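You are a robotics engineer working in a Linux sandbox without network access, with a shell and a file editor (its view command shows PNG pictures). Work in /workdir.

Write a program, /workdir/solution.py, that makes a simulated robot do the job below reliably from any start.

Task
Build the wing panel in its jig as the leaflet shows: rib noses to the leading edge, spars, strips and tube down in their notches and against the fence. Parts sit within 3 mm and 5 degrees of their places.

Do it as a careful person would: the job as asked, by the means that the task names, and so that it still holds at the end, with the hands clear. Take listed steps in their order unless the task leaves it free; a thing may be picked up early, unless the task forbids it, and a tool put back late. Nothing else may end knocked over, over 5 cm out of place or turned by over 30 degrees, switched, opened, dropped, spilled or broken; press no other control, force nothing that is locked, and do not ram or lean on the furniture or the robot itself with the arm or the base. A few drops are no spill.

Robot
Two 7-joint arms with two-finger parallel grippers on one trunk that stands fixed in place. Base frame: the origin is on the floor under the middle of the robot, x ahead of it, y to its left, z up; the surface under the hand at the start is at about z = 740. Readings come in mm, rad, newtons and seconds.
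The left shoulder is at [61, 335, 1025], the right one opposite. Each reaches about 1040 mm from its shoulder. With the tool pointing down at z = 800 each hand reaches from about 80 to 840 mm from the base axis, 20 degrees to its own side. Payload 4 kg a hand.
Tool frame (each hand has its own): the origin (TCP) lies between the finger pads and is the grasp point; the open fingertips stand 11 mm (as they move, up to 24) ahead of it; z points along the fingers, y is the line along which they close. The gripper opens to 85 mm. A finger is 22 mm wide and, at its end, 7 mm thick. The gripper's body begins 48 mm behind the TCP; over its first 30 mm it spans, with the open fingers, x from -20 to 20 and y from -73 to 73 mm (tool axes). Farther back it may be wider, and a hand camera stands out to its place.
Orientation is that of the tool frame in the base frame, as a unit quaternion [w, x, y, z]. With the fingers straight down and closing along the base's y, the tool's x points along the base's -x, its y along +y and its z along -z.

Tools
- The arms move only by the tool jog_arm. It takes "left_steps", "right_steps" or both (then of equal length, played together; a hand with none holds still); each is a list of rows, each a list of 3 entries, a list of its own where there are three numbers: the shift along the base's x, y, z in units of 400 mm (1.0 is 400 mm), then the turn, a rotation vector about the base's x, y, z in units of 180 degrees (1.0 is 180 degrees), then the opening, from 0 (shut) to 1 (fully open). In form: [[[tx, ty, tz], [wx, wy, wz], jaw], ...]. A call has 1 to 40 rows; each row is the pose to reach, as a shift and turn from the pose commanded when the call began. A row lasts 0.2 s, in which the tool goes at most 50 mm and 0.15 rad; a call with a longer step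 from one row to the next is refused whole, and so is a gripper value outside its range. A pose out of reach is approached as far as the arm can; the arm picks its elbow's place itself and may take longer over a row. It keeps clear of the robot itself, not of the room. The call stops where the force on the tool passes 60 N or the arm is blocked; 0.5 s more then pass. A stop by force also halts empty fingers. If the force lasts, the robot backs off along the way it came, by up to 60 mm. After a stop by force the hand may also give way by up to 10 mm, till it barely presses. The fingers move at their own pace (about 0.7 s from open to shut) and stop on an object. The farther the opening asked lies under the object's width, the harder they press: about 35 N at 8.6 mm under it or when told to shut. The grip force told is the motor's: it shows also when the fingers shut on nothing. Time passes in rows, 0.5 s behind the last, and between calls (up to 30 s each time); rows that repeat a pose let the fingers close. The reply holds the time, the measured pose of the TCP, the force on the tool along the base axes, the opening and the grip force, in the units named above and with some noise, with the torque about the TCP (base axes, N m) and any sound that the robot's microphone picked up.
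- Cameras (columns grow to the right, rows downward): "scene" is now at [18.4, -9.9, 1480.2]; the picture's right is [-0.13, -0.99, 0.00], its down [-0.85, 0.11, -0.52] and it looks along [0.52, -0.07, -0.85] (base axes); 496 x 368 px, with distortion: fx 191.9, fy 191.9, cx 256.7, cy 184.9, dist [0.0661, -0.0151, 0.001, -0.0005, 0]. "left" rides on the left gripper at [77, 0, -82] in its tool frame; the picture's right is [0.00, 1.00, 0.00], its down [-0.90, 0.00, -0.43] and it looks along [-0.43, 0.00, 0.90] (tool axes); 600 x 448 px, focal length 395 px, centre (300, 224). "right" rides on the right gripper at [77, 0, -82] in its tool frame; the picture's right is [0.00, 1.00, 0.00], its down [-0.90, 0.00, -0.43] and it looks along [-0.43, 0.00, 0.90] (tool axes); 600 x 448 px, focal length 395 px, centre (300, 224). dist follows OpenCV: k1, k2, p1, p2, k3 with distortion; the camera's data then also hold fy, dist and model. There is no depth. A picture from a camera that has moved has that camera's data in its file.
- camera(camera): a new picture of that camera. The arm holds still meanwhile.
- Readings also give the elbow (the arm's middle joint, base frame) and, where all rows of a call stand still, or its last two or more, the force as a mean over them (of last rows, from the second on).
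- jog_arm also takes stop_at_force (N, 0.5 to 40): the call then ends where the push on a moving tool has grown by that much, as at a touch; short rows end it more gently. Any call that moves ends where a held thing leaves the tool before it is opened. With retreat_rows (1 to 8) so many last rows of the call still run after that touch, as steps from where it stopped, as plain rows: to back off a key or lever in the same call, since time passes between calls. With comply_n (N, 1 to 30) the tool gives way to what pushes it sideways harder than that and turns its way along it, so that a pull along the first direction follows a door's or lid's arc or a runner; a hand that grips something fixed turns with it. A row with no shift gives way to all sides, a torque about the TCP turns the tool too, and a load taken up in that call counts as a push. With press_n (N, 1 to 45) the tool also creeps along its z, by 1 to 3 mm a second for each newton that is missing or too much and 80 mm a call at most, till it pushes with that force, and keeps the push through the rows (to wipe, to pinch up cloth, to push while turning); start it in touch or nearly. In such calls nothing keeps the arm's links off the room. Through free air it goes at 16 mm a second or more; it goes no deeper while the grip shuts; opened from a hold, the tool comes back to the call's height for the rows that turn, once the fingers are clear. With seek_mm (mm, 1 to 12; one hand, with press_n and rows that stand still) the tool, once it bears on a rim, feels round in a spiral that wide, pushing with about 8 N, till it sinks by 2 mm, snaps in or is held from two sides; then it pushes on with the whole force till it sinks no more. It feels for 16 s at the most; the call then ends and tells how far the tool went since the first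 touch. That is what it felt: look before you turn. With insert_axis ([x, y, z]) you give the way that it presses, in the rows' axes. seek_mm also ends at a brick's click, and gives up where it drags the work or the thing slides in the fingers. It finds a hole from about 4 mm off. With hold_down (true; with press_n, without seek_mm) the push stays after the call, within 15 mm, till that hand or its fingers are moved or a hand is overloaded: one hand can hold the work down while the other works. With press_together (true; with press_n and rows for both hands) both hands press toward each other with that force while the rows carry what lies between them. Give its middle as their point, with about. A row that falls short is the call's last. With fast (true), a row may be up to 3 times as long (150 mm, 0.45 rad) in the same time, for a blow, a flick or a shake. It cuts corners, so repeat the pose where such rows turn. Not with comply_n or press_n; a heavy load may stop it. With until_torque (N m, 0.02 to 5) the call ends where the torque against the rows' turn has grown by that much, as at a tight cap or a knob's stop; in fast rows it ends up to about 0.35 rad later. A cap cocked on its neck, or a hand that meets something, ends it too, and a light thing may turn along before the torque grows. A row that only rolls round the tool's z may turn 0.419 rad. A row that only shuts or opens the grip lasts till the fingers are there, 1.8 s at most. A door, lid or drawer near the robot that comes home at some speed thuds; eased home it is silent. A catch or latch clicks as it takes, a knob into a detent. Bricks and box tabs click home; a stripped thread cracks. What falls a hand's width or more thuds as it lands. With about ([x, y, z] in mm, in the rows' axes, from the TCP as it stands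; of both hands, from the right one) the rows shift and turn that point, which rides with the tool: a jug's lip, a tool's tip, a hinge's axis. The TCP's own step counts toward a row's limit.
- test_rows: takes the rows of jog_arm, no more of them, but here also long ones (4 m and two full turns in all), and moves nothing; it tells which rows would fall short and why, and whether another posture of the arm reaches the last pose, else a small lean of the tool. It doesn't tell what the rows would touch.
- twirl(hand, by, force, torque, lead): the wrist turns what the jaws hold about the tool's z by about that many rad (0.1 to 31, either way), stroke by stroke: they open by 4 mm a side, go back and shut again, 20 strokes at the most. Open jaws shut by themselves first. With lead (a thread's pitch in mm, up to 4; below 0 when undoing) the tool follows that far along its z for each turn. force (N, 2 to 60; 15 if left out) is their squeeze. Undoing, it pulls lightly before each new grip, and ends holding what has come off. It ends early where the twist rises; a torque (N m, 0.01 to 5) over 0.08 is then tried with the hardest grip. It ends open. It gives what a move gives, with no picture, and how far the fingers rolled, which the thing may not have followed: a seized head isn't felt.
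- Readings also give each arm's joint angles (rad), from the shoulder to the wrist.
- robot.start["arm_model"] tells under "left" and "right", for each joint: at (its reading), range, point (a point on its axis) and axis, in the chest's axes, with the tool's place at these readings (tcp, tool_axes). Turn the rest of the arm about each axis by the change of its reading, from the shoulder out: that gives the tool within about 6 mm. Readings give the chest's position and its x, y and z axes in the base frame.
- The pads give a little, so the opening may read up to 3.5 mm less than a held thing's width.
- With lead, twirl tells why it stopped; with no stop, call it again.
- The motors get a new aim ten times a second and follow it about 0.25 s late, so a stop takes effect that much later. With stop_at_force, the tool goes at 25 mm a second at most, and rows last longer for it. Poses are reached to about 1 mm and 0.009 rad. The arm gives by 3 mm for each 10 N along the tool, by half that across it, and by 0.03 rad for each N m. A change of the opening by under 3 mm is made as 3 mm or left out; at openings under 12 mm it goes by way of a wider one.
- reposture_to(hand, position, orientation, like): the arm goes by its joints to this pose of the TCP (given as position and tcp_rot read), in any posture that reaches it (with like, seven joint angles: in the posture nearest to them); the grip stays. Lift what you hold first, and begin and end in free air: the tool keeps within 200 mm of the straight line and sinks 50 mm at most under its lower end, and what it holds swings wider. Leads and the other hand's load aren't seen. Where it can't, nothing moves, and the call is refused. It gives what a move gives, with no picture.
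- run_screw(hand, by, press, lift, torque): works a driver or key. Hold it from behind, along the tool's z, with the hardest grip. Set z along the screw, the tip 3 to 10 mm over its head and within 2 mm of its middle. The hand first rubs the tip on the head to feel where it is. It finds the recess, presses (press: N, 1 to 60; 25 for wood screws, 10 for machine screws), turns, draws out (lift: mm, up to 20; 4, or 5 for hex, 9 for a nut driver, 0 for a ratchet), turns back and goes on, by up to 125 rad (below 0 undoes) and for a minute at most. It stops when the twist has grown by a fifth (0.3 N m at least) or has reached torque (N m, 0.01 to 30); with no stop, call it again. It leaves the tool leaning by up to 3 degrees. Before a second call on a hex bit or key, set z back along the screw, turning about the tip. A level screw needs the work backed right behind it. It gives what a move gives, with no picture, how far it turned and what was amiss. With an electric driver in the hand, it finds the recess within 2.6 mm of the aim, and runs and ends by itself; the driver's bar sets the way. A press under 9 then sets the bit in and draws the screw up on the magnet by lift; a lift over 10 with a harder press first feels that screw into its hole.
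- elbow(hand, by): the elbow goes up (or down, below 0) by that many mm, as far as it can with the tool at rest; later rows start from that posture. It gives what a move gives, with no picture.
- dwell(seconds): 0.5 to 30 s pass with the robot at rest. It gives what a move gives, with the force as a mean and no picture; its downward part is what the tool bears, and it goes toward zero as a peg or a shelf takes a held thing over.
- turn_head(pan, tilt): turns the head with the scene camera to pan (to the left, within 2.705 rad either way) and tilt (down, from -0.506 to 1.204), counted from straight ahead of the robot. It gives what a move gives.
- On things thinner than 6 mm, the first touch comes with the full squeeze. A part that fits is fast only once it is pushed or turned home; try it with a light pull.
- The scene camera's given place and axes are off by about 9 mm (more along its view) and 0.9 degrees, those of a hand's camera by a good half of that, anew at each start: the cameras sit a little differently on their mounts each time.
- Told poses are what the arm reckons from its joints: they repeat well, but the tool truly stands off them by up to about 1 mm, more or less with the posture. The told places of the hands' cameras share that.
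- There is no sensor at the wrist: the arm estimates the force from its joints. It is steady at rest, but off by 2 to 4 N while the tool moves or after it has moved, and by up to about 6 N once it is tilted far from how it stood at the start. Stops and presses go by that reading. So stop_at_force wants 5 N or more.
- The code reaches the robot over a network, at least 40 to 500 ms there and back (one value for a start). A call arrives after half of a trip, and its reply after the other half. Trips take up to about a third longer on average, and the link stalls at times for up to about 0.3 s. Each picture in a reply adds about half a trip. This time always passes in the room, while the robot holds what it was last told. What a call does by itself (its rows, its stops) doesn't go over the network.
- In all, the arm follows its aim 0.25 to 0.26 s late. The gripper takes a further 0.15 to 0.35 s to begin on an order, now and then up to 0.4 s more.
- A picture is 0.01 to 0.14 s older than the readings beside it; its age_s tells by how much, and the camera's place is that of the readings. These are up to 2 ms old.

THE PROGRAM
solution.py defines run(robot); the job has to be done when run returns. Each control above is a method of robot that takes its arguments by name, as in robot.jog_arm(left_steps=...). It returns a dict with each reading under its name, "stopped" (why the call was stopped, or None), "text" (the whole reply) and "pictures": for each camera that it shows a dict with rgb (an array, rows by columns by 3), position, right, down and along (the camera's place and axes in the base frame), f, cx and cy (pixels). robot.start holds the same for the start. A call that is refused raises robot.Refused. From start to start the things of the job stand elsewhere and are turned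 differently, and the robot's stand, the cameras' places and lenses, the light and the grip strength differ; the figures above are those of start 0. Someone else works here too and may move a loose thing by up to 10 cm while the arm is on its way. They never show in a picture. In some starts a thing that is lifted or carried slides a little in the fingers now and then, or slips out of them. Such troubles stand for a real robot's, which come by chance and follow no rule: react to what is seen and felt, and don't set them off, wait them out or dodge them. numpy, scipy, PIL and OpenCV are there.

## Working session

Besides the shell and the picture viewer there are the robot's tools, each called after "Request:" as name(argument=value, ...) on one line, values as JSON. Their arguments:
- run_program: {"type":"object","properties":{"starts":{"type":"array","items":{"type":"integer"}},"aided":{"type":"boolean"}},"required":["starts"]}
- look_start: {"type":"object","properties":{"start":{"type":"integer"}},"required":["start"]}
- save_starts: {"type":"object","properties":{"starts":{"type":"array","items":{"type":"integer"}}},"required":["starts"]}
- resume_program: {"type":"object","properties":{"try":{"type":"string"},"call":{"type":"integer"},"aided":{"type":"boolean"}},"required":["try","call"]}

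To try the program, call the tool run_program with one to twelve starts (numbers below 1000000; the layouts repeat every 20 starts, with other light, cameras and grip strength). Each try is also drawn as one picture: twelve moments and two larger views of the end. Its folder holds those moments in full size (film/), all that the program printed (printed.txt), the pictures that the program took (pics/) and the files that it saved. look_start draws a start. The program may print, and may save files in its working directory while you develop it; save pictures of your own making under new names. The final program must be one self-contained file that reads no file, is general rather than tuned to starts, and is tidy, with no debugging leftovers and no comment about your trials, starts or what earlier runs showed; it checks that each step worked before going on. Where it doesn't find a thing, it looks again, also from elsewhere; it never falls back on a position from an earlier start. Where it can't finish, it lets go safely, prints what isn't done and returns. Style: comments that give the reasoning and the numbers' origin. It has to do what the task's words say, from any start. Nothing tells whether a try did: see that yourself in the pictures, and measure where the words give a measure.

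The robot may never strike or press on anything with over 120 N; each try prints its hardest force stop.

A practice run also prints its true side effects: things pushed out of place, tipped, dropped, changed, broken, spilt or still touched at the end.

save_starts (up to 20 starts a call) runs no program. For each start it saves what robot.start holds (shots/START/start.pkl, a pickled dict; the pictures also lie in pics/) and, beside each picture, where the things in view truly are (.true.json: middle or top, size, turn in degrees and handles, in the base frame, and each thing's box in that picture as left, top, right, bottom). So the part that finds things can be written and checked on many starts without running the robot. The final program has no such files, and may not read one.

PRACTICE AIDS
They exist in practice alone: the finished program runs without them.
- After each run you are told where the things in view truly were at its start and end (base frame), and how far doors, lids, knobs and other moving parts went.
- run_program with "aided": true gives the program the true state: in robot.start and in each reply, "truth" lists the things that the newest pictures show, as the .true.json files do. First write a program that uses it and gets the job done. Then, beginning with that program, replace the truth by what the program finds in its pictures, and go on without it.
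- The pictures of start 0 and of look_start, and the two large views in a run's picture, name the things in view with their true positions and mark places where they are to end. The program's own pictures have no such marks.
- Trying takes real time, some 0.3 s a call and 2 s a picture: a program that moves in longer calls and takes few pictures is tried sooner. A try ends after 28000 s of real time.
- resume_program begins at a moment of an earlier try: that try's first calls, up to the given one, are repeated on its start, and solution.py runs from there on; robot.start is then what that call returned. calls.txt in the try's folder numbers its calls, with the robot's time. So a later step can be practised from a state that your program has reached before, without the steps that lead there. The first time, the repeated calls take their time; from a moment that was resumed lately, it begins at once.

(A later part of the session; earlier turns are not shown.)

```bash
cd /workdir; cat mk.sh; cat sheet.py
```

```text
#!/bin/bash
# usage: mk.sh main.py
cat src/[a-y]_*.py "$1" > solution.py
import sys,glob,os
from PIL import Image, ImageDraw
pat=sys.argv[1]; out=sys.argv[2]
runs=sorted(glob.glob('runs/'+pat))
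ims=[]
for r in runs:
    p=sorted(glob.glob(r+'/pics/*.png'),key=lambda s:int(os.path.basename(s).split('_')[0]))[-1]
    im=Image.open(p).convert('RGB').resize((450,336)); ImageDraw.Draw(im).text((4,4),r[5:]+' '+os.path.basename(p),fill=(255,0,0)); ims.append(im)
W=4;H=(len(ims)+W-1)//W
S=Image.new('RGB',(450*W,336*H))
for i,im in enumerate(ims): S.paste(im,(450*(i%W),336*(i//W)))
S.save(out)
```

```bash
cd /workdir && sed -n 1,420p solution.py
```

```text
"""Builds the wing panel in its jig, in the order of the leaflet."""
from contextlib import suppress
from itertools import chain

import cv2
import numpy as np
from scipy.ndimage import gaussian_filter1d, map_coordinates, maximum_filter
from scipy.optimize import least_squares
from scipy.spatial import cKDTree
from scipy.spatial.transform import Rotation

# ---------------------------------------------------------------------------------------------
# The kit (mm). All sizes were measured from close pictures of the jig and the parts.
# Jig frame: origin on the printed plan under the middle of the fifth rib, X toward the leading
# edge, Y toward the fence, Z up.
# ---------------------------------------------------------------------------------------------
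BOARD = 12.3                    # plan above the table
BOARD_BOX = (-122.0, -208.0), (110.0, 184.0)
BED = 9.7                       # floor of the comb slots, the saddles and the tip's pads
FENCE_Y, FENCE_TOP = 166.5, 39.7
BAY = 40.0                      # from rib to rib
STATIONS = 160.0 - BAY * np.arange(9)
COMBS = (-55.0, 47.0)
# The printed lines: one under each rib, and six along the span.
PLAN_RIBS = STATIONS + [0.07, 0.13, 0.10, 0.12, 0.10, -0.14, -0.20, -0.26, 0.07]
PLAN_SPANS = (86.8, 75.05, 31.05, 22.8, -75.3, -100.3)
# Boxes (low corner, high corner) round all that stands on the plan.
JIG_BOXES = ([((x - 5, -166, -1), (x + 5, 167, 18.7)) for x in COMBS]
             + [((-102, FENCE_Y, -1), (92, 176.5, FENCE_TOP))]
             + [((a, y - 7, -1), (b, y + 7, 15.8))
                for y in (-100, 100) for a, b in ((18.5, 35.5), (71, 92), (-105, -71))]
             + [((x - 11, -192.5, -1), (x + 11, -170.5, BED)) for x in (-48, 42)])

# ---------------------------------------------------------------------------------------------
# The robot.
# ---------------------------------------------------------------------------------------------
TABLE_GUESS = 740.0             # from the task; the true height comes from the jig
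FINGERTIP = 24.0                # ahead of the TCP with the fingers nearly shut
WRIST = 309.5                   # wrist centre behind the TCP, from the arm model
FLYING = 100.0                  # TCP above the plan: the fingertips clear the fence by 35
REACH = 718.0                   # the wrist reaches 735 from the shoulder; keep the elbow bent


class Trouble(Exception):
    """A step that did not work out."""


def turn(axis, degrees):
    return Rotation.from_euler(axis, degrees, degrees=True).as_matrix()


def wrap(degrees):
    return (degrees + 180.0) % 360.0 - 180.0


class Pose:
    """A frame: origin p and axes R (as columns). a @ b chains frames; a(points) maps points."""

    def __init__(self, p=(0, 0, 0), R=None):
        self.p = np.array(p, float)
        self.R = np.eye(3) if R is None else R

    def __matmul__(self, other):
        return Pose(self(other.p), self.R @ other.R)

    def __call__(self, points):
        return np.asarray(points, float) @ self.R.T + self.p

    @property
    def inv(self):
        return Pose(-self.p @ self.R, self.R.T)

    @property
    def yaw(self):
        return float(np.degrees(np.arctan2(self.R[1, 0], self.R[0, 0])))

    def shifted(self, by):
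        return Pose(self.p + by, self.R)

    def nudged(self, d):
        """Moved by d[:3] mm and turned by the rotation vector d[3:] (degrees), in its own axes."""
        return self @ Pose(d[:3], Rotation.from_rotvec(d[3:6], degrees=True).as_matrix())

    def gap(self, other):
        """The nudge that leads from this frame to the other."""
        rel = self.inv @ other
        return np.r_[rel.p, Rotation.from_matrix(rel.R).as_rotvec(degrees=True)]


def level(x, y, z, yaw=0.0):
    return Pose((x, y, z), turn("z", yaw))


def hand_axes(yaw, lean=0.0, roll=0.0):
    """Tool axes with the fingers down. The camera looks along the heading yaw; a positive lean
    swings the fingertips that way, and roll tilts the line along which they close."""
    return turn("z", yaw) @ turn("y", -lean) @ turn("x", roll) @ np.diag([-1.0, 1.0, -1.0])


def hand_angles(R):
    yaw, pitch, roll = Rotation.from_matrix(R @ np.diag([-1.0, 1.0, -1.0])).as_euler(
        "ZYX", degrees=True)
    return np.array([yaw, -pitch, roll])


# ---------------------------------------------------------------------------------------------
# Pictures.
# ---------------------------------------------------------------------------------------------
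def hidden(eye, points, boxes, margin=0.0):
    """Which points are covered by one of the boxes, seen from the eye."""
    ray = eye - points
    ray = np.where(np.abs(ray) < 1e-9, 1e-9, ray)
    covered = np.zeros(len(points), bool)
    for low, high in boxes:
        a = (np.subtract(low, margin) - points) / ray
        b = (np.add(high, margin) - points) / ray
        enter, leave = np.minimum(a, b).max(1), np.maximum(a, b).min(1)
        covered |= (leave > np.maximum(enter, 0)) & (enter < 1)
    return covered


def inside(points, boxes, margin=0.0):
    """Whether any of the points lies in one of the boxes."""
    return any(((points > np.subtract(low, margin)) & (points < np.add(high, margin))).all(1).any()
               for low, high in boxes)


def fingertip(opening):
    """How far the fingertips stand ahead of the TCP: the linkage swings them forward as they
    shut."""
    return float(np.interp(opening, (0, 17, 30, 51, 70, 85), (21.0, 21.0, 20.3, 17.4, 12.8, 7.8)))


def finger_boxes(opening):
    """Pads, the links behind them and the knuckles, in the tool frame."""
    tip, inner = fingertip(opening), opening / 2
    boxes = []
    for half, thick, back in ((11, 6.5, 0), (9, 13, 8), (19, 45, 37)):
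        boxes.append(((-half, inner, -70), (half, inner + thick, tip - back)))
        boxes.append(((-half, -inner - thick, -70), (half, -inner, tip - back)))
    return boxes


def hand_boxes(opening):
    """The fingers, the gripper's body up to the wrist, and the camera."""
    return finger_boxes(opening) + [((-45, -50, -WRIST), (45, 50, -70)),
                                    ((20, -45, -125), (100, 45, -72))]


def hand_points(opening):
    """Points that fill the hand's boxes, about 10 mm apart."""
    grids = [np.meshgrid(*[np.linspace(a, b, int((b - a) / 12) + 2) for a, b in zip(*box)])
             for box in hand_boxes(opening)]
    return np.concatenate([np.stack(grid, -1).reshape(-1, 3) for grid in grids])


class View:
    """A picture with its camera's place in the given frame; for a hand camera also the tool's."""

    def __init__(self, picture, frame=Pose(), tool=None, opening=85.0, mount=np.zeros(6),
                 gains=None):
        self.rgb = np.asarray(picture["rgb"], np.float32)
        # Square roots even out the grain between dark and bright places.
        self.tone = np.sqrt(self.rgb / self.rgb.mean((0, 1)) + 0.05)
        u, _, v = np.linalg.svd(np.array([picture[k] for k in ("right", "down", "along")]).T)
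        self.told = frame.inv @ Pose(picture["position"], u @ v)
        self.camera = self.told.nudged(mount)
        self.f = picture["f"]
        # Pixel centres lie half a pixel in from the picture's corner.
        self.centre = np.array([picture["cx"], picture["cy"]]) - 0.5
        self.dist = picture.get("dist")
        self.tool, self.opening, self.gains = tool, opening, gains

    def pixels(self, points, camera=None):
        camera = camera or self.camera
        q = (points - camera.p) @ camera.R
        xy = q[..., :2] / np.maximum(q[..., 2:], 1.0)
        if self.dist is not None:
            r2 = np.minimum((xy ** 2).sum(-1, keepdims=True), 3.0)
            xy = xy * (1 + self.dist[0] * r2 + self.dist[1] * r2 ** 2)
        return self.f * xy + self.centre

    def rays(self, uv):
        """The directions in which a hand camera sees these pixels."""
        return np.insert((uv - self.centre) / self.f, 2, 1.0, axis=-1) @ self.camera.R.T

    def sees(self, points, margin=1.0, border=4):
        """Which points lie in the picture and not behind the fingers."""
        uv = self.pixels(points)
        size = np.array(self.rgb.shape[1::-1])
        seen = ((uv > border) & (uv < size - 1 - border)).all(-1)
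        if self.tool is not None:
            to_tool = self.tool.inv
            seen &= ~hidden(to_tool(self.camera.p), to_tool(points), finger_boxes(self.opening),
                            margin)
        return seen

    def sample(self, uv, image=None):
        image = self.rgb if image is None else image
        at = [uv[..., 1], uv[..., 0]]
        if image.ndim == 2:
            return map_coordinates(image, at, order=1, mode="nearest")
        return np.stack([map_coordinates(image[..., k], at, order=1, mode="nearest")
                         for k in range(image.shape[2])], -1)

    def plan(self, frame, half, cell):
        """The picture laid onto the frame's xy plane (rows along y, columns along x), and a mask
        of what it covers."""
        xs, ys = (np.arange(-int(h / cell), int(h / cell) + 1) * cell for h in half)
        points = frame(np.stack([*np.meshgrid(xs, ys), np.zeros((len(ys), len(xs)))], -1))
        uv = self.pixels(points).astype(np.float32)
        blur = 0.4 * cell * self.f / np.linalg.norm(frame.p - self.camera.p)
        source = cv2.GaussianBlur(self.rgb, (0, 0), blur) if blur > 0.6 else self.rgb
        image = cv2.remap(source, uv[..., 0], uv[..., 1], cv2.INTER_LINEAR,
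                          borderMode=cv2.BORDER_REPLICATE)
        return image, cv2.remap(self.clear(), uv[..., 0], uv[..., 1], cv2.INTER_NEAREST) > 0

    def clear(self):
        """Mask of the pixels that the fingers leave free."""
        mask = np.ones(self.rgb.shape[:2], np.uint8)
        for low, high in finger_boxes(self.opening) if self.tool is not None else ():
            ends = np.array([np.subtract(low, 3), np.add(high, 3)])
            corners = np.array([(x, y, z) for x in ends[:, 0] for y in ends[:, 1]
                                for z in ends[:, 2]])
            outline = cv2.convexHull(self.pixels(self.tool(corners)).astype(np.int32))
            cv2.fillConvexPoly(mask, outline, 0)
        return mask

    def profiles(self, points, tangents, reach, image=None, breadth=2):
        """Brightness across lines, in quarter pixels out to reach, averaged along each line."""
        uv = self.pixels(points)
        along = self.pixels(points + 0.1 * tangents) - uv
        along /= np.linalg.norm(along, axis=1, keepdims=True) + 1e-12
        across = np.c_[-along[:, 1], along[:, 0]]
        steps = np.arange(-round(4 * reach), round(4 * reach) + 1) / 4
        line = uv[:, None] + across[:, None] * steps[None, :, None]
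        values = np.mean([self.sample(line + k * along[:, None], image)
                          for k in range(-breadth, breadth + 1)], 0)
        return uv, across, values


def peaks(response):
    """Place (pixels from the middle) and height of each row's peak; none at the row's ends."""
    rows, last = np.arange(len(response)), response.shape[1] - 1
    top = response.argmax(1)
    i = np.clip(top, 1, last - 1)
    before, at, after = (response[rows, i + k] for k in (-1, 0, 1))
    shift = np.clip(0.5 * (before - after) / np.minimum(before - 2 * at + after, -1e-9), -1, 1)
    return (i + shift - last / 2) / 4, at * (top == i)


def match(layers, mask, templates, angles, cell):
    """Slides turned templates (zero-sum weights per layer) over the layers of a plan picture.
    Returns the best score at each cell and the angle that gives it."""
    best = np.full(mask.shape, -np.inf, np.float32)
    best_angle = np.zeros(mask.shape, np.float32)
    size = np.array(templates[0].shape[::-1])
    for angle in angles:
        warp = cv2.getRotationMatrix2D(((size - 1) / 2).tolist(), -float(angle), 1)
        turned = (np.abs(warp[:, :2]) @ size).astype(int) | 1
        warp[:, 2] += (turned - size) / 2
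        score = sum(cv2.filter2D(layer * mask, -1, cv2.warpAffine(template, warp, turned.tolist()),
                                 borderType=cv2.BORDER_CONSTANT)
                    for layer, template in zip(layers, templates))
        best_angle[score > best] = angle
        best = np.maximum(best, score)
    return best, best_angle


# ---------------------------------------------------------------------------------------------
# The jig.
# ---------------------------------------------------------------------------------------------
def spot_jig(view, near, half):
    """Rough pose of the jig, as blue combs and a blue fence on white paper, and its score. Its
    origin is sought within half of the point near, and level with it."""
    cell = 4.0
    frame = Pose(near).shifted((0, 0, 10))
    image, mask = view.plan(frame, half, cell)
    # The paper is the brightest thing about, and tells the colour of the light.
    grey = image.min(2)
    image /= image[mask & (grey >= np.percentile(grey[mask], 98))].mean(0)
    blueness = (image[..., 2] - image[..., 0]) / (image[..., 2] + image[..., 0] + 0.05)
    blue = np.clip(blueness / 0.25, 0, 1)
    white = np.clip(2.5 * image.min(2) - 1.2, 0, 1)
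    x, y = np.meshgrid(np.arange(-35, 36) * cell, np.arange(-55, 56) * cell)
    paper = (np.abs(x + 6) < 108) & (np.abs(y + 12) < 188)
    bars = np.zeros(x.shape, bool)
    for low, high in JIG_BOXES:
        bars |= (x > low[0] - 1) & (x < high[0] + 1) & (y > low[1] - 1) & (y < high[1] + 1)

    def contrast(inside, outside):
        return (inside / inside.sum() - outside / outside.sum()).astype(np.float32)

    templates = [contrast(bars, ~bars), 0.5 * contrast(paper & ~bars, ~paper)]
    score, angle = match([blue, white], mask, templates, np.arange(-45, 46, 1.5), cell)
    row, col = np.unravel_index(score.argmax(), score.shape)
    p = frame(((col - mask.shape[1] // 2) * cell, (row - mask.shape[0] // 2) * cell, -10))
    return level(*p, angle[row, col]), float(score.max())


def plan_lines():
    """Points on the printed lines, their directions, and the lines' widths."""
    rows = [(x, y, 0, 1, 0, 0, 3.0 if k < 3 else 1.0)
            for k, y in enumerate(PLAN_RIBS) for x in np.arange(-72.0, 73, 3)
            if min(abs(x - 23), abs(x - 31)) > 2]
    rows += [(x, y, 0, 0, 1, 0, 0.6) for x in PLAN_SPANS for y in np.arange(-156.0, 157, 4)
             if abs((y + 20) % 40 - 20) > 3]
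    rows = np.array(rows)
    return rows[:, :3], rows[:, 3:6], rows[:, 6]


def fit_jig(view, jig, covers=(), reaches=(4, 2), doubt=(2.0, 0.3)):
    """Fits the printed lines, starting from the pose jig. covers are (pose, box) of things that
    hide some of them; doubt is how far the start may be off (mm, degrees), counted at the camera.
    Returns the pose and the share of the lines in view that were found."""
    points, tangents, widths = plan_lines()
    seen = view.sees(jig(points), 2.5) & ~hidden(jig.inv(view.camera.p), points, JIG_BOXES, 1.5)
    for pose, box in covers:
        seen &= ~hidden(pose.inv(view.camera.p), pose.inv(jig(points)), [box], 1.2)
    points, tangents, widths = points[seen], tangents[seen], widths[seen]
    if len(points) < 20:
        return jig, 0.0
    # A line is a dark ridge; its filter is as wide as the line looks.
    sigmas = np.maximum(1.2, np.round(widths * view.f / np.linalg.norm(
        jig(points) - view.camera.p, axis=1)) / 2)
    start = camera = jig.inv @ view.camera
    weights = 0.25 / np.repeat(doubt, 3)
    pad = 14
    for reach in reaches:
        jig = view.camera @ camera.inv
        uv, across, values = view.profiles(jig(points), tangents @ jig.R.T, reach + pad,
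                                           np.log(view.rgb[..., 1] + 10))
        ridge = np.zeros_like(values)
        for sigma in np.unique(sigmas):
            rows = sigmas == sigma
            ridge[rows] = gaussian_filter1d(values[rows], 4 * sigma, axis=1, order=2,
                                            truncate=6) * (4 * sigma) ** 2
        offset, strength = peaks(ridge[:, 4 * pad:-4 * pad])
        good = strength > 0.02
        if good.sum() < 15:
            return jig, 0.0
        found = uv + across * offset[:, None]

        def misfit(d, camera=camera, good=good, found=found, across=across):
            moved = camera.nudged(d)
            lines = ((view.pixels(points[good], moved) - found[good]) * across[good]).sum(1)
            return np.r_[lines, weights * start.gap(moved)]

        fit = least_squares(misfit, np.zeros(6), loss="cauchy", f_scale=max(0.25, reach / 8))
        camera = camera.nudged(fit.x)
    agree = np.zeros(len(points), bool)
    agree[good] = np.abs(fit.fun[:-6]) < 0.5
    # Lines of one direction alone would leave the jig free to slide along them.
    ribs = tangents[:, 0] > 0
    if min(agree[ribs].sum(), agree[~ribs].sum()) < 5:
        return view.camera @ camera.inv, 0.0
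    return view.camera @ camera.inv, float(agree.mean())


def calibrate(views):
    """Finds how the camera really sits on its mount from pictures of the jig taken with the hand
    turned and leant different ways: the right mount makes them all agree on one level jig.
    The views are in the frame of the jig as roughly known. Returns the mount's nudge, the jig
    in that frame and the misfit."""
    starts = [spot_jig(view, (0, 0, 0), (200, 280))[0] for view in views]
    # The bays look alike, so a view along the jig may be off by one.
    middle = np.median([start.p[1] for start in starts])
    starts = [start.shifted((0, BAY * round((middle - start.p[1]) / BAY), 0)) for start in starts]
    mount = np.zeros(6)
    for reaches, doubt in (((12, 8, 4, 2), (8, 1)), ((6, 3, 2), (3, 0.5))):
        seen = []
        for view, start in zip(views, starts):
            view.camera = view.told.nudged(mount)
            found, share = fit_jig(view, start, reaches=reaches, doubt=doubt)
            if share > 0.6:
                seen.append((view.told, found.inv @ view.camera, found))
        if len(seen) < 3:
            raise Trouble("the jig's lines were not found in enough pictures")

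        def misfit(x, seen=seen):
            gaps = [(level(*x[6:]) @ on_jig).gap(told.nudged(x[:6])) for told, on_jig, _ in seen]
            # The arm repeats to about 0.3 mm and 0.05 degrees between postures.
            return np.r_[(np.array(gaps) / np.repeat((0.3, 0.05), 3)).ravel(),
                         x[:6] / np.repeat((6.0, 0.7), 3)]

        fit = least_squares(misfit, np.r_[mount, seen[0][2].p, seen[0][2].yaw], loss="soft_l1",
                            f_scale=2.0)
        mount, jig = fit.x[:6], level(*fit.x[6:])
        starts = [jig] * len(views)
    return mount, jig, float(np.sqrt(np.mean(fit.fun ** 2)))



# ---------------------------------------------------------------------------------------------
# The parts' shapes, and how to fit them to a picture.
# ---------------------------------------------------------------------------------------------
class Solid:
    """An outline (x, z) with holes (x, z, radius), drawn out along y to either side; frame sets it
    into the part's axes."""

    def __init__(self, outline, half, frame=Pose(), step=2.0, holes=()):
        a = np.array(outline, float)
        if (a[:, 0] * np.roll(a[:, 1], -1) - a[:, 1] * np.roll(a[:, 0], -1)).sum() < 0:
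            a = a[::-1]
        self.outline, self.half, self.frame = a, half, frame
        corner = np.insert(a, 1, 0.0, axis=1)
        run = np.roll(corner, -1, 0) - corner
        length = np.linalg.norm(run, axis=1)
        run /= length[:, None]
        normal = np.c_[run[:, 2], run[:, 1], -run[:, 0]]
        y = np.array([0.0, 1.0, 0.0])

        def spread(span):
            count = max(1, int(span / step))
            return (np.arange(count) + 0.5) / count * span

        # Each row: a point on an edge, the edge's direction and the two faces that meet there.
        rows = []
        for i in range(len(a)):
            if length[i] > 2.5:
```

```bash
cd /workdir && sed -n 421,900p solution.py
```

```text
                rows += [(corner[i] + t * run[i] + side * half * y, run[i], normal[i], side * y)
                         for side in (-1, 1) for t in spread(length[i])]
            if normal[i] @ normal[i - 1] < 0.9:
                rows += [(corner[i] + (t - half) * y, y, normal[i], normal[i - 1])
                         for t in spread(2 * half)]
        for x, z, radius in holes:
            rows += [((x, side * half, z) + radius * R[:, 0], R[:, 2], side * y, side * y)
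                     for side in (-1, 1) for R in (turn("y", angle) for angle in range(0, 360, 15))]
        rows = np.array(rows)
        self.points = frame(rows[:, 0])
        self.tangents, self.faces = rows[:, 1] @ frame.R.T, rows[:, 2:] @ frame.R.T
        self.corners = frame(np.r_[corner - half * y, corner + half * y])
        self.box = self.corners.min(0), self.corners.max(0)
        self.long = int(np.argmax(self.box[1] - self.box[0]))       # the axis it is longest along
        # At its middle, with x along it.
        self.spine = Pose(np.mean(self.box, 0), turn("z", 90 if self.long else 180))

    def meets(self, a, b):
        """Whether two poses lie so near that they can only be sightings of one and the same."""
        return np.linalg.norm(a(self.spine.p) - b(self.spine.p)) < 17

    def hides(self, eye, points):
        """Which points (in the part's axes) lie behind this solid, seen from the eye."""
        eye, points = self.frame.inv(eye), self.frame.inv(points)
        ray = eye - points
        ray[np.abs(ray) < 1e-9] = 1e-9
        # Cut each ray to the slab between the end faces, then meet it with the outline.
        ends = (np.array([-self.half, self.half]) - points[:, 1:2]) / ray[:, 1:2]
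        enter, leave = np.maximum(ends.min(1), 0)[:, None], ends.max(1)[:, None]
        start, ray = points[:, None, ::2], ray[:, None, ::2]
        side = np.roll(self.outline, -1, 0) - self.outline

        def cross(a, b):
            return a[..., 0] * b[..., 1] - a[..., 1] * b[..., 0]

        slant = cross(ray, side)
        slant[np.abs(slant) < 1e-12] = 1e-12
        t, s = cross(self.outline - start, side) / slant, cross(self.outline - start, ray) / slant
        meets = (s >= 0) & (s < 1) & (t > enter)
        return (enter < leave)[:, 0] & ((meets & (t < leave)).any(1) | (meets.sum(1) % 2 == 1))

    def edges(self, view, pose, others=()):
        """Points on the edges that the view shows, with their directions, in the part's axes."""
        eye = pose.inv(view.camera.p)
        sight = eye - self.points
        sight /= np.linalg.norm(sight, axis=1, keepdims=True)
        seen = (self.faces @ sight[..., None] > 0).any((1, 2))
        seen &= ~self.hides(eye, self.points + 0.05 * self.faces.sum(1))
        seen &= view.sees(pose(self.points), 1.5)
        for at, solid in others:
            seen[seen] = ~solid.hides(at.inv(view.camera.p), at.inv(pose(self.points[seen])))
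        return self.points[seen], self.tangents[seen]


def rib_outline(notches):
    """The airfoil, with chamfered notches (middle, width, floor) in its top and one for the
    lower spar in its flat bottom."""
    xs = np.array([-75, -55, -33, -20, -7, 5, 12, 22, 33, 42, 50, 60, 68, 75.0])
    zs = np.array([9.5, 14.8, 20.3, 23.5, 25.5, 27, 27.5, 27.5, 27, 26, 24.7, 22, 18.5, 14.5])
    top = [(x, z) for x, z in zip(xs, zs) if all(abs(x - m) > w / 2 + 1.5 for m, w, _ in notches)]
    for middle, width, floor in notches:
        for side in (-1, 1):
            x = middle + side * width / 2
            top += [(x + side, np.interp(x + side, xs, zs)),
                    (x + side * 1e-3, np.interp(x, xs, zs) - 1), (x, floor)]
    return sorted(top) + [(75, 0), (32.3, 0), (31.3, 1), (31.3, 8.2), (22.7, 8.2), (22.7, 1),
                          (21.7, 0), (-75, 0)]


def stick(outline, length=330.0):
    return Solid(outline, length / 2, step=3.0)


def block(low, high):
    (x0, y0, z0), (x1, y1, z1) = low, high
    return Solid([(x0, z0), (x1, z0), (x1, z1), (x0, z1)], abs(y1 - y0) / 2,
                 Pose((0, (y0 + y1) / 2, 0)), step=50.0)


def square(side):
    return [(-side / 2, 0), (side / 2, 0), (side / 2, side), (-side / 2, side)]


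NOTCHES = [(27.0, 8.6, 19.7), (55.0, 6.6, 17.3), (-38.0, 6.6, 13.3)]
SOLIDS = {
    "balsa": Solid(rib_outline(NOTCHES), 1.5),
    "ply": Solid(rib_outline(NOTCHES + [(-1.0, 8.7, 13.0)]), 1.5),
    "spar": stick(square(8)),
    "strip": stick(square(6)),
    "tube": stick(square(8), 100.0),
    "leading": stick([(-6, 0), (2, 0), (6, 4), (6, 10), (2, 14), (-6, 14)]),
    "trailing": stick([(-12.5, 0), (12.5, 0), (12.5, 9), (-12.5, 3)]),
    "tip": Solid([(87.7, 0), (76.2, 21), (42, 31.4), (-14, 32.4), (-69, 25.5), (-97.5, 12.4),
                  (-100.5, 0)], 6.0, Pose((0, 15, 6), turn("x", 90)),
                 holes=[(42, 15.1, 3.4), (-48, 15.1, 3.4)]),
}


def contrast_profiles(view, points, tangents, reach):
    """How fast the colour changes across edges, in quarter pixels out to reach."""
    uv, across, values = view.profiles(points, tangents, reach + 3, view.tone)
    slope = gaussian_filter1d(values, 3.0, axis=1, order=1) * 4
    return uv, across, np.linalg.norm(slope, axis=2)[:, 12:-12]


def fit_solid(views, solid, pose, doubt, pivot=(0, 0, 0), others=()):
    """Fits a solid's edges to the views, starting from pose. doubt is how far that may be off:
    along the part's axes (mm) and about them at the pivot (degrees); 0 holds that freedom.
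    Returns the pose and how clearly its edges show there (0 to 1): those along the part, and
    those across it."""
    doubt, pivot = np.array(doubt, float), Pose(pivot)
    free = np.flatnonzero(doubt)
    start = pose

    def moved(pose, d):
        full = np.zeros(6)
        full[free] = d
        return (pose @ pivot).nudged(full) @ pivot.inv

    def observe(pose, reach):
        """Contrast across each edge, and how many pixels each freedom moves that edge."""
        out = []
        for view in views:
            points, tangents = solid.edges(view, pose, others)
            uv, across, contrast = contrast_profiles(view, pose(points), tangents @ pose.R.T, reach)
            rates = [((view.pixels(moved(pose, 0.01 * d)(points)) - uv) * across).sum(1) * 100
                     for d in np.eye(len(free))]
            out.append((contrast, np.array(rates).T, tangents))
        return [np.concatenate(column) for column in zip(*out)]

    # First search the whole doubt for the most contrast: sideways and turning, then lengthwise,
    # then in height and pitch, then in roll.
    along, across = solid.long, 1 - solid.long
    for group in 2 * [(across, 5), (along,), (2, 3 + across), (3 + along, across)]:
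        if group[0] not in free:
            continue
        which = np.flatnonzero(np.isin(free, group))
        span = doubt[free[which]]
        sway = np.abs(observe(pose, 1)[1][:, which]) * span
        if len(sway) < 12:
            return pose, np.zeros(2)
        rows = np.flatnonzero(sway.sum(1) > 0.3 * sway.sum(1).max())
        rows = rows[::max(1, len(rows) // 120)]
        reach = int(min(sway.sum(1).max(), 80)) + 3
        contrast, rates, _ = observe(pose, reach)
        gain = gaussian_filter1d(np.minimum(contrast[rows], 0.12), 2.0, axis=1)
        gain = np.pad(gain - gain.mean(1, keepdims=True), ((0, 0), (1, 1)))
        trials = np.stack(np.meshgrid(*[np.linspace(-1, 1, 2 * int(np.clip(n, 2, 60)) + 1)
                                        for n in sway.max(0)]), -1).reshape(-1, len(which))
        at = np.rint(4 * ((trials * span) @ rates[rows][:, which].T + reach)).astype(int) + 1
        score = gain[np.arange(len(rows)), np.clip(at, 0, gain.shape[1] - 1)].mean(1)
        # Among equals the nearer one wins.
        d = np.zeros(len(free))
        d[which] = span * trials[np.argmax(score * (1 - 0.1 * (trials ** 2).mean(1)))]
        pose = moved(pose, d)
    # Then to a fraction of a pixel.
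    for reach in (2.5, 1.5):
        contrast, rates, tangents = observe(pose, reach)
        if len(rates) < 12:
            return pose, np.zeros(2)
        offset, strength = peaks(contrast)
        weight = np.clip(strength / 0.05, 0, 1) * (strength > 0.015)
        drift = (start @ pivot).gap(pose @ pivot)[free]
        fit = least_squares(lambda d: np.r_[weight * (rates @ d - offset),
                                            0.4 * (drift + d) / doubt[free]],
                            np.zeros(len(free)), loss="cauchy", f_scale=0.4)
        pose = moved(pose, fit.x)
    found = np.clip(strength / 0.04, 0, 1) * np.exp(-2 * (rates @ fit.x - offset) ** 2)
    lengthwise = np.abs(tangents[:, along]) > 0.7
    return pose, np.array([found[rows].mean() if rows.any() else 0.0
                           for rows in (lengthwise, ~lengthwise)])


def find_ends(view, solid, pose, reach=25):
    """Moves a stick along itself to where its long edges begin and end. Its short end edges alone
    are easily mistaken for those of the mat."""
    points, tangents = solid.edges(view, pose)
    lines = np.unique(points[np.abs(tangents[:, 1]) > 0.9] * (1, 0, 1), axis=0)
    if not len(lines):
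        return pose
    half = round(solid.half)
    ys = np.arange(-half - reach - 10, half + reach + 11)
    points = pose((lines[:, None] + np.outer(ys, (0, 1, 0))).reshape(-1, 3))
    contrast = np.minimum(contrast_profiles(view, points, pose.R[:, 1], 1)[2].max(1), 0.06)
    contrast = np.where(view.sees(points), contrast, 0.03).reshape(len(lines), -1).mean(0)
    beyond = np.abs(ys[reach:-reach]) - half
    score = np.correlate(contrast, -np.sign(beyond) * (np.abs(beyond) <= 10))
    return pose @ Pose((0, score.argmax() - reach, 0))


# ---------------------------------------------------------------------------------------------
# Finding parts by colour and shape.
# ---------------------------------------------------------------------------------------------
# Colours as log(red/green), log(blue/green) and log(green), each with its spread, in a light in
# which the cutting mat looks like MAT. Brass mirrors the lamps: it runs from gold to white.
MAT = np.array([0.325, 0.5, 0.447])
PALE = [((0.08, -0.21, 0.0), (0.05, 0.06, 0.22))]
COLOURS = {
    "balsa": [((0.165, -0.31, -0.5), (0.05, 0.06, 0.35))],
    "ply": [((0.31, -0.2, -1.27), (0.07, 0.15, 0.35)), ((0.42, -0.39, -1.15), (0.05, 0.07, 0.3))],
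    "spar": [((0.19, -0.47, -0.17), (0.06, 0.08, 0.28))],
    "strip": [((0.0, 0.04, -0.97), (0.07, 0.09, 0.47))],
    "tube": [((0.27, -1.1, -0.7), (0.06, 0.15, 0.35)), ((0.2, -0.87, -0.3), (0.08, 0.15, 0.5)),
             ((0.08, -0.62, 0.1), (0.06, 0.12, 0.2)), ((-0.02, -0.2, 0.15), (0.06, 0.25, 0.2))],
    "leading": PALE, "trailing": PALE, "tip": PALE,
}


def white_balance(rgb, earlier):
    """The gains that make the mat, the only green thing about, look like MAT; the earlier ones
    if the picture shows too little of it."""
    rgb = rgb[::4, ::4].reshape(-1, 3)
    green = (rgb[:, 1] > 1.25 * rgb[:, 0]) & (rgb[:, 1] > 0.95 * rgb[:, 2]) & (rgb[:, 1] > 40)
    return MAT / np.percentile(rgb[green], 60, axis=0) if green.mean() > 0.05 else earlier


def likeness(view, rgb, kind, fallen=False):
    """How well colours from a view suit a kind of part, from 0 to 1. One that has fallen may
    catch the light in other ways: a balsa rib that lies flat looks pale."""
    tones = np.moveaxis(np.log(rgb * view.gains + 0.03), -1, 0)
    best, slack = 0.0, 1.5 if fallen else 1.0
    for middle, spread in COLOURS[kind] + (PALE if fallen and kind == "balsa" else []):
        red, green, blue = tones
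        # A channel that is burnt out may truly be as much brighter as the colour needs.
        green = np.where(rgb[..., 1] > 243, np.maximum(green, blue - middle[1]), green)
        red = np.where(rgb[..., 0] > 243, np.maximum(red, green + middle[0]), red)
        off = (np.stack([red - green, blue - green, green], -1) - middle) / spread / slack
        best = np.maximum(best, np.exp(-0.5 * (off ** 2).sum(-1)))
    return np.minimum(1.5 * best, 1).astype(np.float32)


def colour_share(view, kind, pose):
    """How much of what lies at this pose has that kind's colour. Shaded sides included, a part's
    own colour scores over 0.3 and any other under 0.15."""
    mask = np.zeros(view.rgb.shape[:2], np.uint8)
    outline = cv2.convexHull(np.rint(view.pixels(pose(SOLIDS[kind].corners))).astype(np.int32))
    colours = view.rgb[cv2.fillConvexPoly(mask, outline, 1) & view.clear() > 0]
    return likeness(view, colours, kind).mean() if len(colours) else 0.0


def wrong_wood(view, kind, pose):
    """Whether a rib at this pose is of the other sort; in shape they differ by one notch only.
    Shaded balsa looks like plywood, but its top stays lit, and plywood is nowhere as pale."""
    other = {"ply": "balsa", "balsa": "ply"}.get(kind)
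    return other == ("balsa" if colour_share(view, "balsa", pose) > 0.07 else "ply")


def footprint(solid, cell):
    """The solid seen from above: its face, a band along its sides and a cap beyond its ends."""
    low, high = solid.box
    half = (np.maximum(-low, high)[:2] + 16) / cell
    xs, ys = (np.arange(-int(h), int(h) + 1) * cell for h in half)
    hull = cv2.convexHull(solid.corners[:, :2].astype(np.float32))
    depth = np.array([[cv2.pointPolygonTest(hull, (x, y), True) for x in xs] for y in ys])
    along = np.meshgrid(xs, ys)[solid.long]
    beyond = (along < low[solid.long]) | (along > high[solid.long])
    face = np.clip(depth / cell + 0.5, 0, 1)
    # Seen aslant, a tall part's side face widens it, so the band starts farther out.
    gap = 2 + 0.2 * high[2]
    sides = ~beyond & (depth < -gap) & (depth > -gap - 5)
    across = np.abs(np.meshgrid(xs, ys)[1 - solid.long] - (low + high)[1 - solid.long] / 2)
    ends = beyond & (depth < -2.5) & (depth > -12) & (across < max(cell, min(high - low) / 2))
    return [(m / m.sum()).astype(np.float32) for m in (face, sides, ends)]


def spot(view, kind, middle, half, angles, count=3, cell=2.0):
    """Rough poses of parts of a kind beside the board, as (score, pose), best first. Their origin
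    lies within half of the point middle, and level with it; angles are the turns to try."""
    solid = SOLIDS[kind]
    face, sides, ends = footprint(solid, cell)
    turns = np.radians(angles)
    size = np.array(face.shape[::-1]) * cell / 2
    margin = np.max(np.abs(np.outer(np.cos(turns), size))
                    + np.abs(np.outer(np.sin(turns), size[::-1])), 0)
    height = solid.box[1][2] * (0.6 if solid.box[1][2] > 20 else 0.9)
    image, mask = view.plan(Pose(middle).shifted((0, 0, height)), half + margin, cell)
    offsets = np.stack(np.meshgrid(*[(np.arange(n) - n // 2) * cell for n in mask.shape[::-1]],
                                   [0.0]), -1)[:, :, 0]
    points = offsets + middle
    mask &= ~((points[..., :2] > BOARD_BOX[0]) & (points[..., :2] < BOARD_BOX[1])).all(-1)
    like = likeness(view, image, kind)
    # Bare mat under the face counts against it; places out of view count for nothing. Only its
    # two free ends tell the tube from a stretch of a longer stick.
    around = -0.6 * sides - (1.0 if kind == "tube" else 0.3) * ends
    score, angle = match([like - 0.25, like], mask, [face, around], angles, cell)
    score[(np.abs(offsets[..., :2]) > half).any(-1)] = -1
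    found = []
    for _ in range(count):
        best = np.unravel_index(score.argmax(), score.shape)
        pose = level(*points[best], angle[best])
        found.append((float(score[best]), pose))
        score[(np.abs(pose.inv(points)[..., :2]) < np.maximum(size - 10, 8)).all(-1)] = -1
    return found


# ---------------------------------------------------------------------------------------------
# Finding a part that has fallen and may lie anyhow, from several views.
# ---------------------------------------------------------------------------------------------
def changes(view, before):
    """How surely each pixel differs from an earlier picture from nearly the same place."""
    rays = view.rays(np.moveaxis(np.indices(view.rgb.shape[:2])[::-1], 0, -1))
    uv = before.pixels(view.camera.p - rays * view.camera.p[2] / np.minimum(rays[..., 2:], -0.01))
    now, then = (cv2.GaussianBlur(each.tone, (0, 0), 0.7) for each in (view, before))
    then = cv2.remap(then, uv.astype(np.float32), None, cv2.INTER_LINEAR,
                     borderMode=cv2.BORDER_REPLICATE)
    then *= np.median(now / then, (0, 1))
    # What a shift by a pixel explains is no change.
    excess = np.maximum(now - cv2.dilate(then, None), cv2.erode(then, None) - now).clip(0)
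    return np.clip(np.linalg.norm(excess, axis=2) / 0.03 - 0.3, 0, 1)


class Clues:
    """Where a view shows the outline of something that has a kind's colour, is none of the known
    things (pose, solid) and, if there is a picture from before, is new: a map for each of 16
    directions that the outline may face."""

    def __init__(self, view, kind, known, before=None):
        self.view = view
        down, right = np.gradient(cv2.GaussianBlur(view.tone, (0, 0), 0.8), axis=(0, 1))
        like = 0.2 + 0.8 * likeness(view, view.rgb, kind, fallen=True)
        if before is not None:
            like *= 0.1 + 0.9 * changes(view, before)
        maps = []
        for angle in np.arange(16) * np.pi / 8:
            c, s = np.cos(angle), np.sin(angle)
            edge = (np.linalg.norm(c * right + s * down, axis=2)
                    - 2 * np.linalg.norm(c * down - s * right, axis=2))
            within, without = (cv2.warpAffine(like, np.array([[1, 0, k * c], [0, 1, k * s]]),
                                              like.shape[::-1]) for k in (1.7, -2))
            clue = np.clip(edge / 0.025, 0, 1) * within * (1 - 0.3 * without)
            maps.append(cv2.GaussianBlur(clue, (0, 0), 0.8))
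        # What cannot be seen speaks neither for nor against a part.
        seen = np.pad(view.clear()[3:-3, 3:-3], 3)
        self.maps = np.where(seen, maps, 0.15).astype(np.float32)
        explained = np.zeros(self.maps.shape, bool)
        for pose, solid in known:
            points, tangents = solid.edges(view, pose)
            seen = view.camera.inv @ pose
            for way in (1, -1):
                explained[self.cells(seen(points),
                                     way * np.cross(seen(points), tangents @ seen.R.T))] = True
        explained = maximum_filter(explained, (3, 5, 5), mode="wrap")
        self.maps[explained] = np.minimum(self.maps[explained], 0.15)

    def cells(self, points, normals):
        """The maps' cells for outlines at points that face along normals (in the camera's axes)."""
        uv = self.view.f * points[..., :2] / points[..., 2:] + self.view.centre
        u, v = (np.clip(np.rint(uv[..., k]), 0, self.maps.shape[2 - k] - 1).astype(int)
                for k in (0, 1))
        facing = np.rint(np.arctan2(normals[..., 1], normals[..., 0]) * 8 / np.pi).astype(int)
        return facing % 16, v, u

    def at(self, points, normals):
        return self.maps[self.cells(points, normals)]

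    def along(self, a, b):
        """The mean clue on the lines from the points a to the points b, on their better side."""
        a, b = (self.view.camera.inv(end)[:, None] for end in (a, b))
        points, normals = a + (b - a) * np.linspace(0.05, 0.95, 8)[:, None], np.cross(a, b)
        return np.maximum(self.at(points, normals).mean(1), self.at(points, -normals).mean(1))

    def rate(self, solid, R, p):
        """The mean clue on the solid's outline, for many poses (axes R, origins p) at once."""
        some = slice(None, None, len(solid.points) // 90 | 1)
        points, tangents, faces = solid.points[some], solid.tangents[some], solid.faces[some]
        eyes = ((self.view.camera.p - p)[:, None] @ R)[:, 0]
        # The outline runs where one face turns toward the eye and the other away.
        front, back = (eyes @ faces[:, k].T > (points * faces[:, k]).sum(1) for k in (0, 1))
        pose, edge = np.nonzero(front != back)
        sight = points[edge] - eyes[pose]
        normals = np.cross(sight, tangents[edge])
        normals *= np.sign((normals * faces.sum(1)[edge]).sum(1, keepdims=True))
        seen = np.stack([sight, normals], 1) @ (R.transpose(0, 2, 1) @ self.view.camera.R)[pose]
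        return np.bincount(pose, self.at(seen[:, 0], seen[:, 1])) / np.bincount(pose)


def straight_edges(clues, known, count=80):
    """Straight edges of the right colour in space, as pairs of ends: each one that a view shows
    is set at the heights at which the other views show it too. Those that run along the known
    points are left out."""
    heights = np.arange(-BOARD, 65, 1.5)
    heights = np.stack(np.meshgrid(heights, heights), -1).reshape(-1, 2, 1)
    found = []
    for clue in clues:
        view = clue.view
        # Wood stands out from the mat in red, and from the plan in blue.
        for channel in (0, 2):
            segments = cv2.createLineSegmentDetector().detect(
                np.ascontiguousarray(view.rgb[..., channel], np.uint8))[0]
            for uv in () if segments is None else segments.reshape(-1, 2, 2):
                length = np.linalg.norm(uv[1] - uv[0])
                rays = view.rays(uv)
                if length < 12 or clue.along(*(view.camera.p + rays[:, None]))[0] < 0.3:
                    continue
                eye = view.camera.p
                a, b = np.moveaxis(eye + rays * (heights - eye[2]) / rays[:, 2:], 1, 0)
                lying = np.abs(b - a)[:, 2] < 0.6 * np.linalg.norm(b - a, axis=1)
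                a, b = a[lying], b[lying]
                score = np.mean([other.along(a, b) for other in clues], 0)
                best = score.argmax()
                found.append((score[best] + 0.1 * np.log(length), a[best], b[best]))
    edges, known = [], cKDTree(known)
    for _, a, b in sorted(found, key=lambda edge: -edge[0]):
        if len(edges) < count and known.query(np.linspace(a, b, 5))[0].max() > 3 and all(
                np.linalg.norm(np.cross([a - c, b - c], d - c), axis=1).max()
                > 1.5 * np.linalg.norm(d - c) for c, d in edges):
            edges.append((a, b))
    return edges


def rate(clues, solid, R, p):
    """The mean clue over all views. No part lies in the table, and one that falls so short a way
    seldom turns over."""
    sunk = (R[:, 2] @ solid.corners.T).min(1) + p[:, 2] < -BOARD - 4
    return (np.mean([clue.rate(solid, R, p) for clue in clues], 0) - sunk
            - 0.1 * np.maximum(-R[:, 2, 2], 0))


def scatter(clues, solid, pose, shifts, turns, keep):
    """The best of the poses shifted and turned from this one in the axes of the solid's spine, as
    (score, pose)."""
    spine = pose @ solid.spine
    R = spine.R @ turns.as_matrix() @ solid.spine.R.T
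    p = spine(shifts) - R @ solid.spine.p
    score = rate(clues, solid, R, p)
    return [(float(score[k]), Pose(p[k], R[k])) for k in np.argsort(-score)[:keep]]


def climb(clues, solid, pose, random):
    """The nearest peak of the score, by random steps that get smaller."""
    tilt = np.degrees(2 / solid.box[1][solid.long])
    for size in np.geomspace(1, 0.15, 14):
        steps = random.normal(size=(70, 6)) * (random.random((70, 6)) < 0.4)
        steps *= size * np.array([10, 2, 2, 12, tilt, tilt])
        steps[0] = 0
        turns = Rotation.from_rotvec(steps[:, 3:], degrees=True)
        score, pose = scatter(clues, solid, pose, steps[:, :3], turns, 1)[0]
    return score, pose


def spins(random, count):
    """Turns about x by any angle, half of them also end for end."""
    angles = np.c_[random.choice((0, 180), count), random.uniform(0, 360, count)]
    return Rotation.from_euler("zx", angles, degrees=True)


def distinct(found, solid, known):
    """The finds best first, without those that lie at a better one or among the known points."""
    kept, known = [], cKDTree(known)
    for score, pose in sorted(found, key=lambda find: -find[0]):
        if (not any(solid.meets(pose, better) for _, better in kept)
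                and (known.query(pose(solid.points))[0] < 3.5).mean() < 0.4):
            kept.append((score, pose))
    return kept


def find_strays(clues, solid, known):
    """Solids in any pose, as (score, pose), best first."""
    random = np.random.default_rng(0)
    # Lay a point of one of the solid's long edges on each edge found, at any roll about it.
    frames = np.stack([solid.tangents, solid.faces[:, 0],
                       np.cross(solid.tangents, solid.faces[:, 0])], 1)
    lengthwise = np.flatnonzero(np.abs(solid.tangents[:, solid.long]) > 0.95)
    seeds = []
    for a, b in straight_edges(clues, known):
        rows = random.choice(lengthwise, 1500)
        R = Rotation.align_vectors([b - a], [(1, 0, 0)])[0] * spins(random, 1500)
        R = R.as_matrix() @ frames[rows]
        p = (a + b) / 2 - (R @ solid.points[rows, :, None])[..., 0]
        score = rate(clues, solid, R, p)
        seeds += [(score[k], Pose(p[k], R[k])) for k in np.argsort(score)[-2:]]
    seeds.sort(key=lambda seed: -seed[0])
    return distinct([climb(clues, solid, pose, random) for _, pose in seeds[:60]], solid, known)


def refine_stray(clues, solid, pose):
    """The best pose about this one, rolled and turned end for end as it may be."""
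    random = np.random.default_rng(0)
    shifts = random.normal(size=(12000, 3)) * (10, 2.5, 2.5)
    seeds = scatter(clues, solid, pose, shifts, spins(random, 12000), 20) + [(0, pose)]
```

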